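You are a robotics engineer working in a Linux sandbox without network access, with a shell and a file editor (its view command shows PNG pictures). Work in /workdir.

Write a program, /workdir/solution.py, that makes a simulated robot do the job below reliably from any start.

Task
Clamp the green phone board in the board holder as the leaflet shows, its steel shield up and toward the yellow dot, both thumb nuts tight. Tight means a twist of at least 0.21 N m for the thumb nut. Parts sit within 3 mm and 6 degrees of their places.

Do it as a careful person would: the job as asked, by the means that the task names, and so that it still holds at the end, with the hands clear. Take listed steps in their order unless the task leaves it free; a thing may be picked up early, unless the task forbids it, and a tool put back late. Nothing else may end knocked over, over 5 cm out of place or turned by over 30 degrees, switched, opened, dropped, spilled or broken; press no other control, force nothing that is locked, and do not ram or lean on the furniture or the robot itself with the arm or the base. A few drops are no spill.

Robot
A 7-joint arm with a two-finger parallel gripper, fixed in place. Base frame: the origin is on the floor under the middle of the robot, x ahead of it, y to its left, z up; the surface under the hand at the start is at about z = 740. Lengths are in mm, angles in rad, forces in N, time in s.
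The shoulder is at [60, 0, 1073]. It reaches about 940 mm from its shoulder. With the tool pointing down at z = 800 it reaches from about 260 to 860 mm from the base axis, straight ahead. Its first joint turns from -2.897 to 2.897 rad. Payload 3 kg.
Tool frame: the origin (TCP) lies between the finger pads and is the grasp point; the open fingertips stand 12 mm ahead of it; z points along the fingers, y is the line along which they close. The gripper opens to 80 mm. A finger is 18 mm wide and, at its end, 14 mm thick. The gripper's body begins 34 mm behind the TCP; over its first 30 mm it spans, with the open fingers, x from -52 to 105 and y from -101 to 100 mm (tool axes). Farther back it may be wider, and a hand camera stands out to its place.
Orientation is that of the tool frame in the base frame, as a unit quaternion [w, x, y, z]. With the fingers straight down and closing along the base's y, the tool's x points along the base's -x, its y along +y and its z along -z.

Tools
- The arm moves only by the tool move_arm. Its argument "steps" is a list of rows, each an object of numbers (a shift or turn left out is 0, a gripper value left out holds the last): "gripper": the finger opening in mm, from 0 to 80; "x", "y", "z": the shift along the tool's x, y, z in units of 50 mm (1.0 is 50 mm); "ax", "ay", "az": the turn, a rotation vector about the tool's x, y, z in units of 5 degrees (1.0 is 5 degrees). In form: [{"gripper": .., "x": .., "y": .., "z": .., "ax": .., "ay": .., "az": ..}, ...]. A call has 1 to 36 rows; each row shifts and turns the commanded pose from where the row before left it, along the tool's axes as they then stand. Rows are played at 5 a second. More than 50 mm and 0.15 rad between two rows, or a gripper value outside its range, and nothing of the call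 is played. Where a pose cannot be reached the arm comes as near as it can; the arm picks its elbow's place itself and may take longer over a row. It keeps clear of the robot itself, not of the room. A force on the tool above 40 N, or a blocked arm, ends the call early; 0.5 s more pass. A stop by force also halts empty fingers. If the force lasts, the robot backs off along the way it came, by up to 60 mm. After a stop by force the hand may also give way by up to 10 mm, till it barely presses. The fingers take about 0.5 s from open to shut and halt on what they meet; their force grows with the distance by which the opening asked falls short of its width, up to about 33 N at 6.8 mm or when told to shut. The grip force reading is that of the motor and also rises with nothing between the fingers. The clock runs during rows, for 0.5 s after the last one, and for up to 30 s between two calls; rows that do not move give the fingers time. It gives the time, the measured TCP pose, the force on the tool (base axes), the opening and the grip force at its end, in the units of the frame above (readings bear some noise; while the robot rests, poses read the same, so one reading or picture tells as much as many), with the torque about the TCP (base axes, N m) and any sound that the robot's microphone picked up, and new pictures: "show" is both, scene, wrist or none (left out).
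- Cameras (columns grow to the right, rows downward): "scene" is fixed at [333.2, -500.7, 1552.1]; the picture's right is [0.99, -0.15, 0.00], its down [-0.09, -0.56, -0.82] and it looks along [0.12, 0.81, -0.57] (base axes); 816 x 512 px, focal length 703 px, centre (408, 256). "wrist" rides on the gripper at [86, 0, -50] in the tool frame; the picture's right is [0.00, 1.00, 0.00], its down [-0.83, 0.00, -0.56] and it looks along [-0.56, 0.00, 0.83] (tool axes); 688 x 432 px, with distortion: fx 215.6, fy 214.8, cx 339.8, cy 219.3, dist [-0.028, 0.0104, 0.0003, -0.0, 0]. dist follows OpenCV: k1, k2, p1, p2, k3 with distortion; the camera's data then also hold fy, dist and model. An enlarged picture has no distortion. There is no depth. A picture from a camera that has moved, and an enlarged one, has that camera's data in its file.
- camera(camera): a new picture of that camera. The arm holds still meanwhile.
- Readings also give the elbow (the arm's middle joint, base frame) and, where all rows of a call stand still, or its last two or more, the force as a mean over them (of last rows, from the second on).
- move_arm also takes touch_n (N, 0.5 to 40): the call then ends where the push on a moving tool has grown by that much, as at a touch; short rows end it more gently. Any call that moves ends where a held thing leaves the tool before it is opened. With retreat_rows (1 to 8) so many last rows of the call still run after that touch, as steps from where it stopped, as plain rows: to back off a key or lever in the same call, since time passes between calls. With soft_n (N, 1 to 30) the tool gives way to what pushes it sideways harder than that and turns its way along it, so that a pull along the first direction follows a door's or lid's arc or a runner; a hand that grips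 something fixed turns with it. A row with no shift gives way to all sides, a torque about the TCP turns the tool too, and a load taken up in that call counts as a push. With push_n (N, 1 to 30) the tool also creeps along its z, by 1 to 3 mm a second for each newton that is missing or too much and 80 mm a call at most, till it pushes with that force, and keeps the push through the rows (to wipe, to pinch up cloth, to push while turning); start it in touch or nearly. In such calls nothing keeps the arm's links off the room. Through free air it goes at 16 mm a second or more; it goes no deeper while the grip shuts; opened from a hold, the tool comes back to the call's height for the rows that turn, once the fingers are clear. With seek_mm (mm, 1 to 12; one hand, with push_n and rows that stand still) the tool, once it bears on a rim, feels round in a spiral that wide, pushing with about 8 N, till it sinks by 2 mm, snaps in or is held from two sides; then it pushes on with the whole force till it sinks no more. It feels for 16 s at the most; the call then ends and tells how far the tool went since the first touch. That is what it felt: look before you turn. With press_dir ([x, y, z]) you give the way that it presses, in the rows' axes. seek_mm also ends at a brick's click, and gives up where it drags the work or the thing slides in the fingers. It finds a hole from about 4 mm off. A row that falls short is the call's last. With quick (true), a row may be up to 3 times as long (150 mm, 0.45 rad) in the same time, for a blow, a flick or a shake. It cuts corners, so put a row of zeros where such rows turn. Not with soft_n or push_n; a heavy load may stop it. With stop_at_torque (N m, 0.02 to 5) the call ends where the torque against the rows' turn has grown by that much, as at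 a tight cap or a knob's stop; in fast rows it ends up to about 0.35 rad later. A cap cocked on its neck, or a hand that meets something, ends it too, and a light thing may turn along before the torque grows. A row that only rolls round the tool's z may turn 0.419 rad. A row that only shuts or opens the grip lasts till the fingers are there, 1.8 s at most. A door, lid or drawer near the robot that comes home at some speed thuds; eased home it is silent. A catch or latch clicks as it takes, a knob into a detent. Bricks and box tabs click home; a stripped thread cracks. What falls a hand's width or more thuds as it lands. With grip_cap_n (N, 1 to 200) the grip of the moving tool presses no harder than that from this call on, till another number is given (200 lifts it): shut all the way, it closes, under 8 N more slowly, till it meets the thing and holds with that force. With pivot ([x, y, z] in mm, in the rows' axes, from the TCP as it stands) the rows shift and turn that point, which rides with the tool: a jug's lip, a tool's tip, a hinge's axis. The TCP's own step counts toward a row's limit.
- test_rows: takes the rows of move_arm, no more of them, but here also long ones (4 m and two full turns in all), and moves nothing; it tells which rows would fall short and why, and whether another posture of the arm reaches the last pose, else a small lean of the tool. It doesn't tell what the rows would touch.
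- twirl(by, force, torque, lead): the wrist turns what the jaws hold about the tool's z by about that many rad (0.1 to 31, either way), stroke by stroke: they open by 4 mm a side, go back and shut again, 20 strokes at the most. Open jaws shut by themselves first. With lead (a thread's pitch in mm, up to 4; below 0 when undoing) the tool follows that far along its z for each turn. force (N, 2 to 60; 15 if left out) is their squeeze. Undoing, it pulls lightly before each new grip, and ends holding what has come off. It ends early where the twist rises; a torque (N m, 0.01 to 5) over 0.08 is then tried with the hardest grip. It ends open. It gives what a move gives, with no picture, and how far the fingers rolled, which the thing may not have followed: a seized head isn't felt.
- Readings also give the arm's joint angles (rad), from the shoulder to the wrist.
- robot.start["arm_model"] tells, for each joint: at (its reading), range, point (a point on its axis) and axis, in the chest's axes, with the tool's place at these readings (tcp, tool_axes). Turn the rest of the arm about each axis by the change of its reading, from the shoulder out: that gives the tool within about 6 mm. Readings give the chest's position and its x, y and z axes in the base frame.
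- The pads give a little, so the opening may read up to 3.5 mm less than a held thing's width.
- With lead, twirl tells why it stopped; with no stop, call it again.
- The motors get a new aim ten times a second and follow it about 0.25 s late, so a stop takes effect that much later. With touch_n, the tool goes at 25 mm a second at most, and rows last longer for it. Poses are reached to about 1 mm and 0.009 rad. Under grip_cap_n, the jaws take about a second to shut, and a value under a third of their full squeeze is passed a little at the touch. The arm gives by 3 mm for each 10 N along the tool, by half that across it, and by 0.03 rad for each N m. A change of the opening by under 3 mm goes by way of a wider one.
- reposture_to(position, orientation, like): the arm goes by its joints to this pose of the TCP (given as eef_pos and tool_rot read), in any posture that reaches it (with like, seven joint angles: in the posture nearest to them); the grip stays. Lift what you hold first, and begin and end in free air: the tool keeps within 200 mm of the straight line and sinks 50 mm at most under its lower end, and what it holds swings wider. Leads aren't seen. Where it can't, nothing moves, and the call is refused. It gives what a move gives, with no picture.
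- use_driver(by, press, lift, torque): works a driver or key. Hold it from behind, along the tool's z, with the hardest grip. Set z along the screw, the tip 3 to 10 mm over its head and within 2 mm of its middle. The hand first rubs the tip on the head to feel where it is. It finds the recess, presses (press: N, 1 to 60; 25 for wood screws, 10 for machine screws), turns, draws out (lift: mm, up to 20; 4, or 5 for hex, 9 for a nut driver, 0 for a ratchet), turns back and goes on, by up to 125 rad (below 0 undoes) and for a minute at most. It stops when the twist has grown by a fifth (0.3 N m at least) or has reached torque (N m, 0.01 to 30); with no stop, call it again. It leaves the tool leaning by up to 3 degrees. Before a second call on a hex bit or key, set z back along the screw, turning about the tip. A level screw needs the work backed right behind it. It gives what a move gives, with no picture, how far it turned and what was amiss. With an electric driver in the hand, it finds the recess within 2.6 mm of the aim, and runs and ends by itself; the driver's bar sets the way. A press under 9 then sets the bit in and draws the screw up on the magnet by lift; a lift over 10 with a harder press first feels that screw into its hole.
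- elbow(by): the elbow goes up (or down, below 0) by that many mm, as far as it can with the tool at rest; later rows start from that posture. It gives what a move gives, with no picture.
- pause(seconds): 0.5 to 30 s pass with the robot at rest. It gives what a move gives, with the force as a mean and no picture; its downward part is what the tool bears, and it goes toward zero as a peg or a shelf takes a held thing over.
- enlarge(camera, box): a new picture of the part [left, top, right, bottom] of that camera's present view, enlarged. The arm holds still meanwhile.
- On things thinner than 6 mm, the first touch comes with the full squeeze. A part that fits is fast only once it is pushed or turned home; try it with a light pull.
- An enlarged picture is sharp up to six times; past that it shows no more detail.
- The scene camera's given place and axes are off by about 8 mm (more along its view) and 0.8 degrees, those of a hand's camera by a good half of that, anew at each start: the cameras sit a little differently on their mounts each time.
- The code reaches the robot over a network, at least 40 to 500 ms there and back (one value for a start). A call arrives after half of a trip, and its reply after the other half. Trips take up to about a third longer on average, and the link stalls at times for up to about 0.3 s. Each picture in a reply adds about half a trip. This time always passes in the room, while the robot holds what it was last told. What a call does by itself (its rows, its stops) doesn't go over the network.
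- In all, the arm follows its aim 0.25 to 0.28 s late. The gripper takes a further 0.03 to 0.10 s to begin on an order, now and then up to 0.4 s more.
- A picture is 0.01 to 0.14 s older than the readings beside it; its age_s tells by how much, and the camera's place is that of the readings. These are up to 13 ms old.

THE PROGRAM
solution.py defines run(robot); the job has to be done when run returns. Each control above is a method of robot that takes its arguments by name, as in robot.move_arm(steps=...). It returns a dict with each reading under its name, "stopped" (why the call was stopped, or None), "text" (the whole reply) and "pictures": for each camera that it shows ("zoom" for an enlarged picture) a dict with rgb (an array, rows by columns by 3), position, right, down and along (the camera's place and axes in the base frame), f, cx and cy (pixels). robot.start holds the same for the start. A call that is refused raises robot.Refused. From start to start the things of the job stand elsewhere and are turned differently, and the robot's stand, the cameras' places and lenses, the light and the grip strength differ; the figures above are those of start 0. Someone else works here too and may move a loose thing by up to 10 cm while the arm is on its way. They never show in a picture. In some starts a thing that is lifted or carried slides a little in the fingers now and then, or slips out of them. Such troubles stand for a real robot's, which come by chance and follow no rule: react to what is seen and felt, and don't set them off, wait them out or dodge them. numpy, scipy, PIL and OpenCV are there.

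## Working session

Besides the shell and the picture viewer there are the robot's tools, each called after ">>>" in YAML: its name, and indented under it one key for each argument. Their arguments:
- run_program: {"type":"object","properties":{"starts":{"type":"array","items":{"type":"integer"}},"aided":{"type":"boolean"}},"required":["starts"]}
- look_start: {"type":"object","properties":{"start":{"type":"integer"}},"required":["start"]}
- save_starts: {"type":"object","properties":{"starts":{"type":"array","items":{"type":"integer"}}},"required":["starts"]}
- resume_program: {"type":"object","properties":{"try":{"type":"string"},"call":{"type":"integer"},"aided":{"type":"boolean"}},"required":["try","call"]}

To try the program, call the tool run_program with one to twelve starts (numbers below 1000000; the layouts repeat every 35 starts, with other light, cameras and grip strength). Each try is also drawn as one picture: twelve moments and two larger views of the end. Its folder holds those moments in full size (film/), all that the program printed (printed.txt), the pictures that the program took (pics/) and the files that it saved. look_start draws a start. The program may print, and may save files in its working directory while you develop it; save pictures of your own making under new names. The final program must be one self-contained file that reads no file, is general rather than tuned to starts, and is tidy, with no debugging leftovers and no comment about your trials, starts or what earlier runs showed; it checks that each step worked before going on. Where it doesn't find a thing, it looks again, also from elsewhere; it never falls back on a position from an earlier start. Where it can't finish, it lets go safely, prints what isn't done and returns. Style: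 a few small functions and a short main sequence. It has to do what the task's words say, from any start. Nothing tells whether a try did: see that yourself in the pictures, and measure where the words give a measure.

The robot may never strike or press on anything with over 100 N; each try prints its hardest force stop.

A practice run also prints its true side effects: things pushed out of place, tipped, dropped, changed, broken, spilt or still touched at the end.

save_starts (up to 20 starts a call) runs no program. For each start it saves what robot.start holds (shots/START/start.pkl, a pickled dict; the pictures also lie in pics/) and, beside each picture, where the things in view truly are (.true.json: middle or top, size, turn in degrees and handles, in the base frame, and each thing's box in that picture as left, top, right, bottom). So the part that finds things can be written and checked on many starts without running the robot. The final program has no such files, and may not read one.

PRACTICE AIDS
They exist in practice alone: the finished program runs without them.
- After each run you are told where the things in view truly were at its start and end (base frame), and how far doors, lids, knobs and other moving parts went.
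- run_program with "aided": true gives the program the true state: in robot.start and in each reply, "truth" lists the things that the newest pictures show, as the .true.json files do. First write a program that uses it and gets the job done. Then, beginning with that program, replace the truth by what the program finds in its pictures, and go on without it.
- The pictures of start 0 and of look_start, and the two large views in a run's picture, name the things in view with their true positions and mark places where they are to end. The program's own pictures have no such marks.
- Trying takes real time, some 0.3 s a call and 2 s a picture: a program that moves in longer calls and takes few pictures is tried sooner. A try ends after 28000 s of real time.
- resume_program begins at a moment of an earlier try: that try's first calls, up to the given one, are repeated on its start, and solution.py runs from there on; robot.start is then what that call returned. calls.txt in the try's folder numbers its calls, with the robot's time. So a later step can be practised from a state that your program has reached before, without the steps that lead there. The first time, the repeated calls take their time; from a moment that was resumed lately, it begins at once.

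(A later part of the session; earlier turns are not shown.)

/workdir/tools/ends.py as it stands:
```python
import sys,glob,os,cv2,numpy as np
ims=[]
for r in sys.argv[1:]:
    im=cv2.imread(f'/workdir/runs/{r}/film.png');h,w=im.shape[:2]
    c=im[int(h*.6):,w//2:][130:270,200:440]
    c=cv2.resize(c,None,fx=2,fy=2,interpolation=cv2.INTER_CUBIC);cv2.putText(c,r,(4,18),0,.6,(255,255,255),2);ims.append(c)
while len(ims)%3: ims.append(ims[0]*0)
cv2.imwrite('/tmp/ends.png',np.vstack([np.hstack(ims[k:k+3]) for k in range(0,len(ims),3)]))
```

```bash
cd /workdir; cmp solution.py /tmp/final_v3.py && cmp solution.py runs/046_start457/solution.py && echo "solution.py is the file that was run"
python tools/ends.py $(cd runs; ls -d 046_*)
F=$(ls runs/04[456]_*/printed.txt); echo "tries: $(echo $F | wc -w)"
echo "with a retry: $(grep -l 'Starting over' $F | wc -l)"
for p in "left the tool" "shifted in the fingers" "not seen where" "did not come along" "taken anew" "Not done"; do echo "$p: $(cat $F | grep -c "$p") times in $(grep -l "$p" $F | wc -l) tries: $(grep -l "$p" $F | grep -o 'start[0-9]*' | tr '\n' ' ')"; done
cat $F | grep -o 'tight at [0-9.]*' | awk '{print $3}' | sort -n | sed -n '1p;$p'; cat $F | grep -c 'tight at'
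```

```text
solution.py is the file that was run
tries: 35
with a retry: 22
left the tool: 8 times in 4 tries: start437 start438 start454 start457 
shifted in the fingers: 2 times in 2 tries: start436 start454 
not seen where: 14 times in 12 tries: start424 start425 start426 start428 start432 start435 start438 start440 start442 start448 start449 start454 
did not come along: 4 times in 4 tries: start425 start445 start454 start455 
taken anew: 8 times in 7 tries: start427 start429 start438 start443 start446 start451 start454 
Not done: 0 times in 0 tries: 
0.32
0.41
70
```

View /tmp/ends.png

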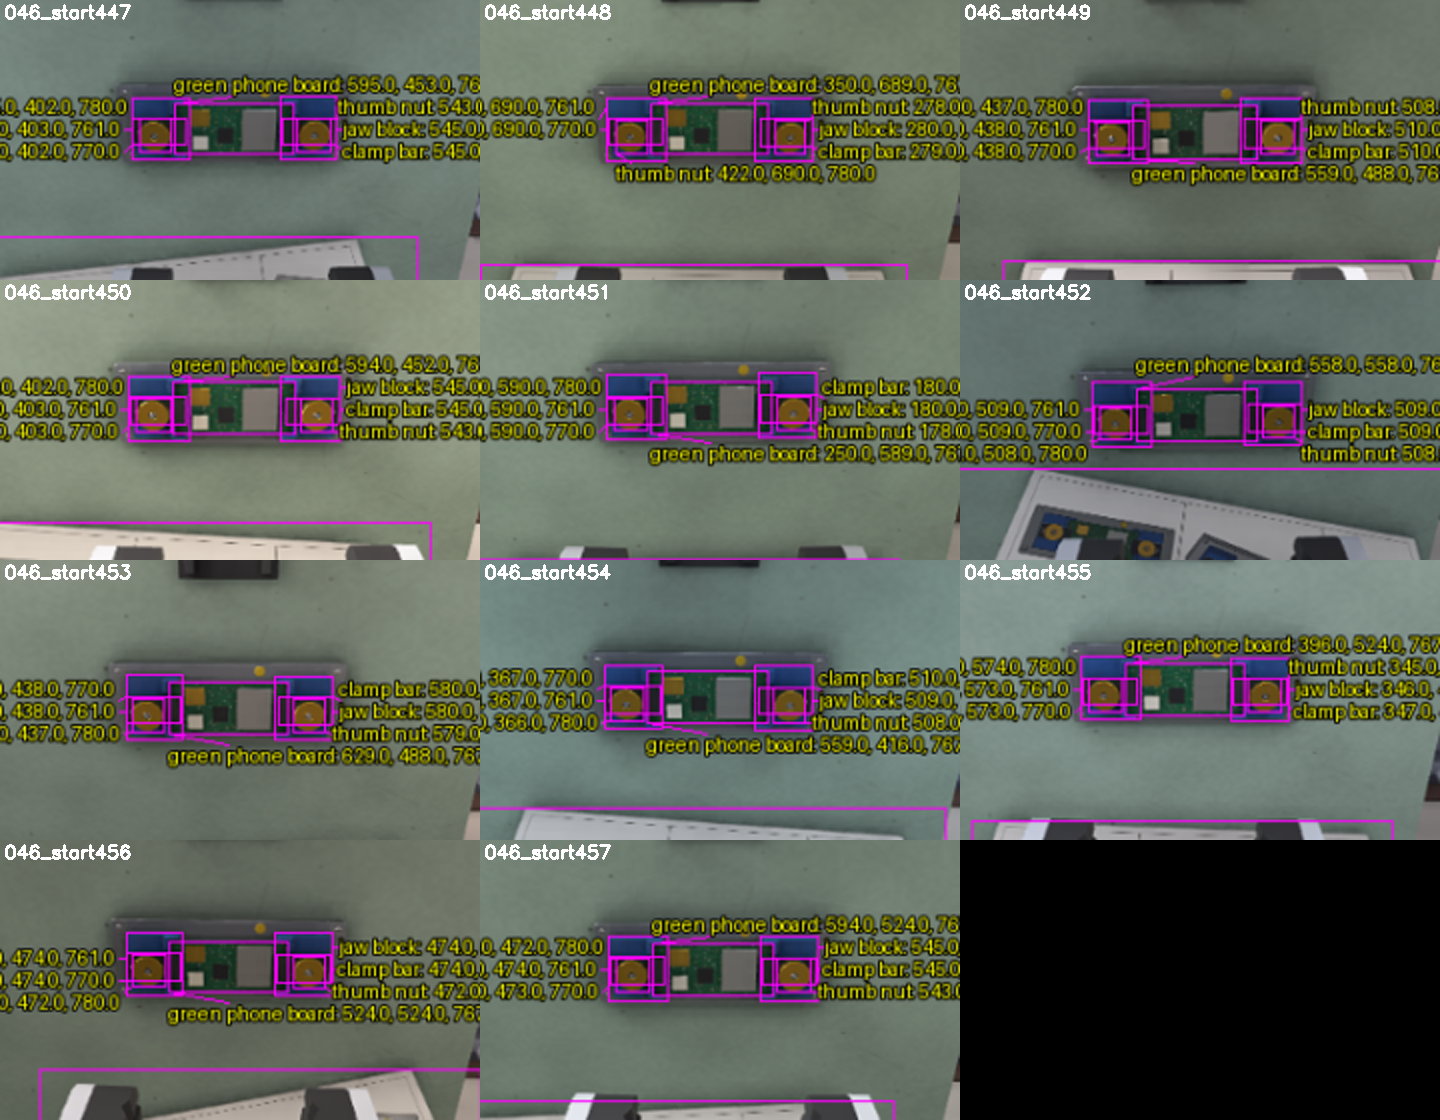

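```bash
cd /workdir; cat > /tmp/own.py <<'E'
import glob,cv2,numpy as np
ims=[]
for s in (434,437,440,443,447,448,450,455,457):
    d=glob.glob(f'runs/04[456]_start{s}')[0]
    im=cv2.resize(cv2.imread(sorted(glob.glob(d+'/pics/*_zoom.png'))[-1]),(440,276))
    cv2.putText(im,str(s),(4,20),0,.7,(255,255,255),2);ims.append(im)
cv2.imwrite('/tmp/own.png',np.vstack([np.hstack(ims[k:k+3]) for k in range(0,9,3)]))
E
python /tmp/own.py
```

```text
(no output)
```

View /tmp/own.png

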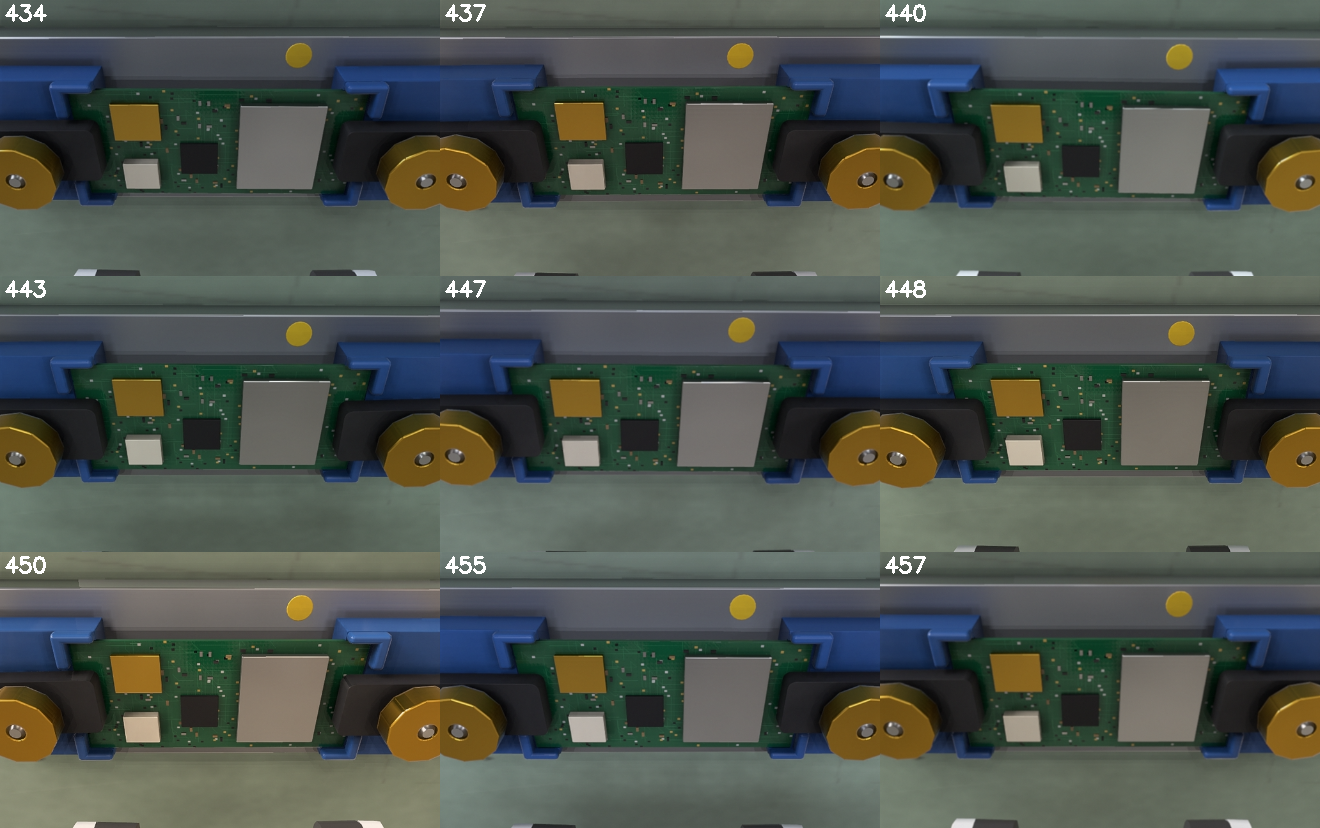

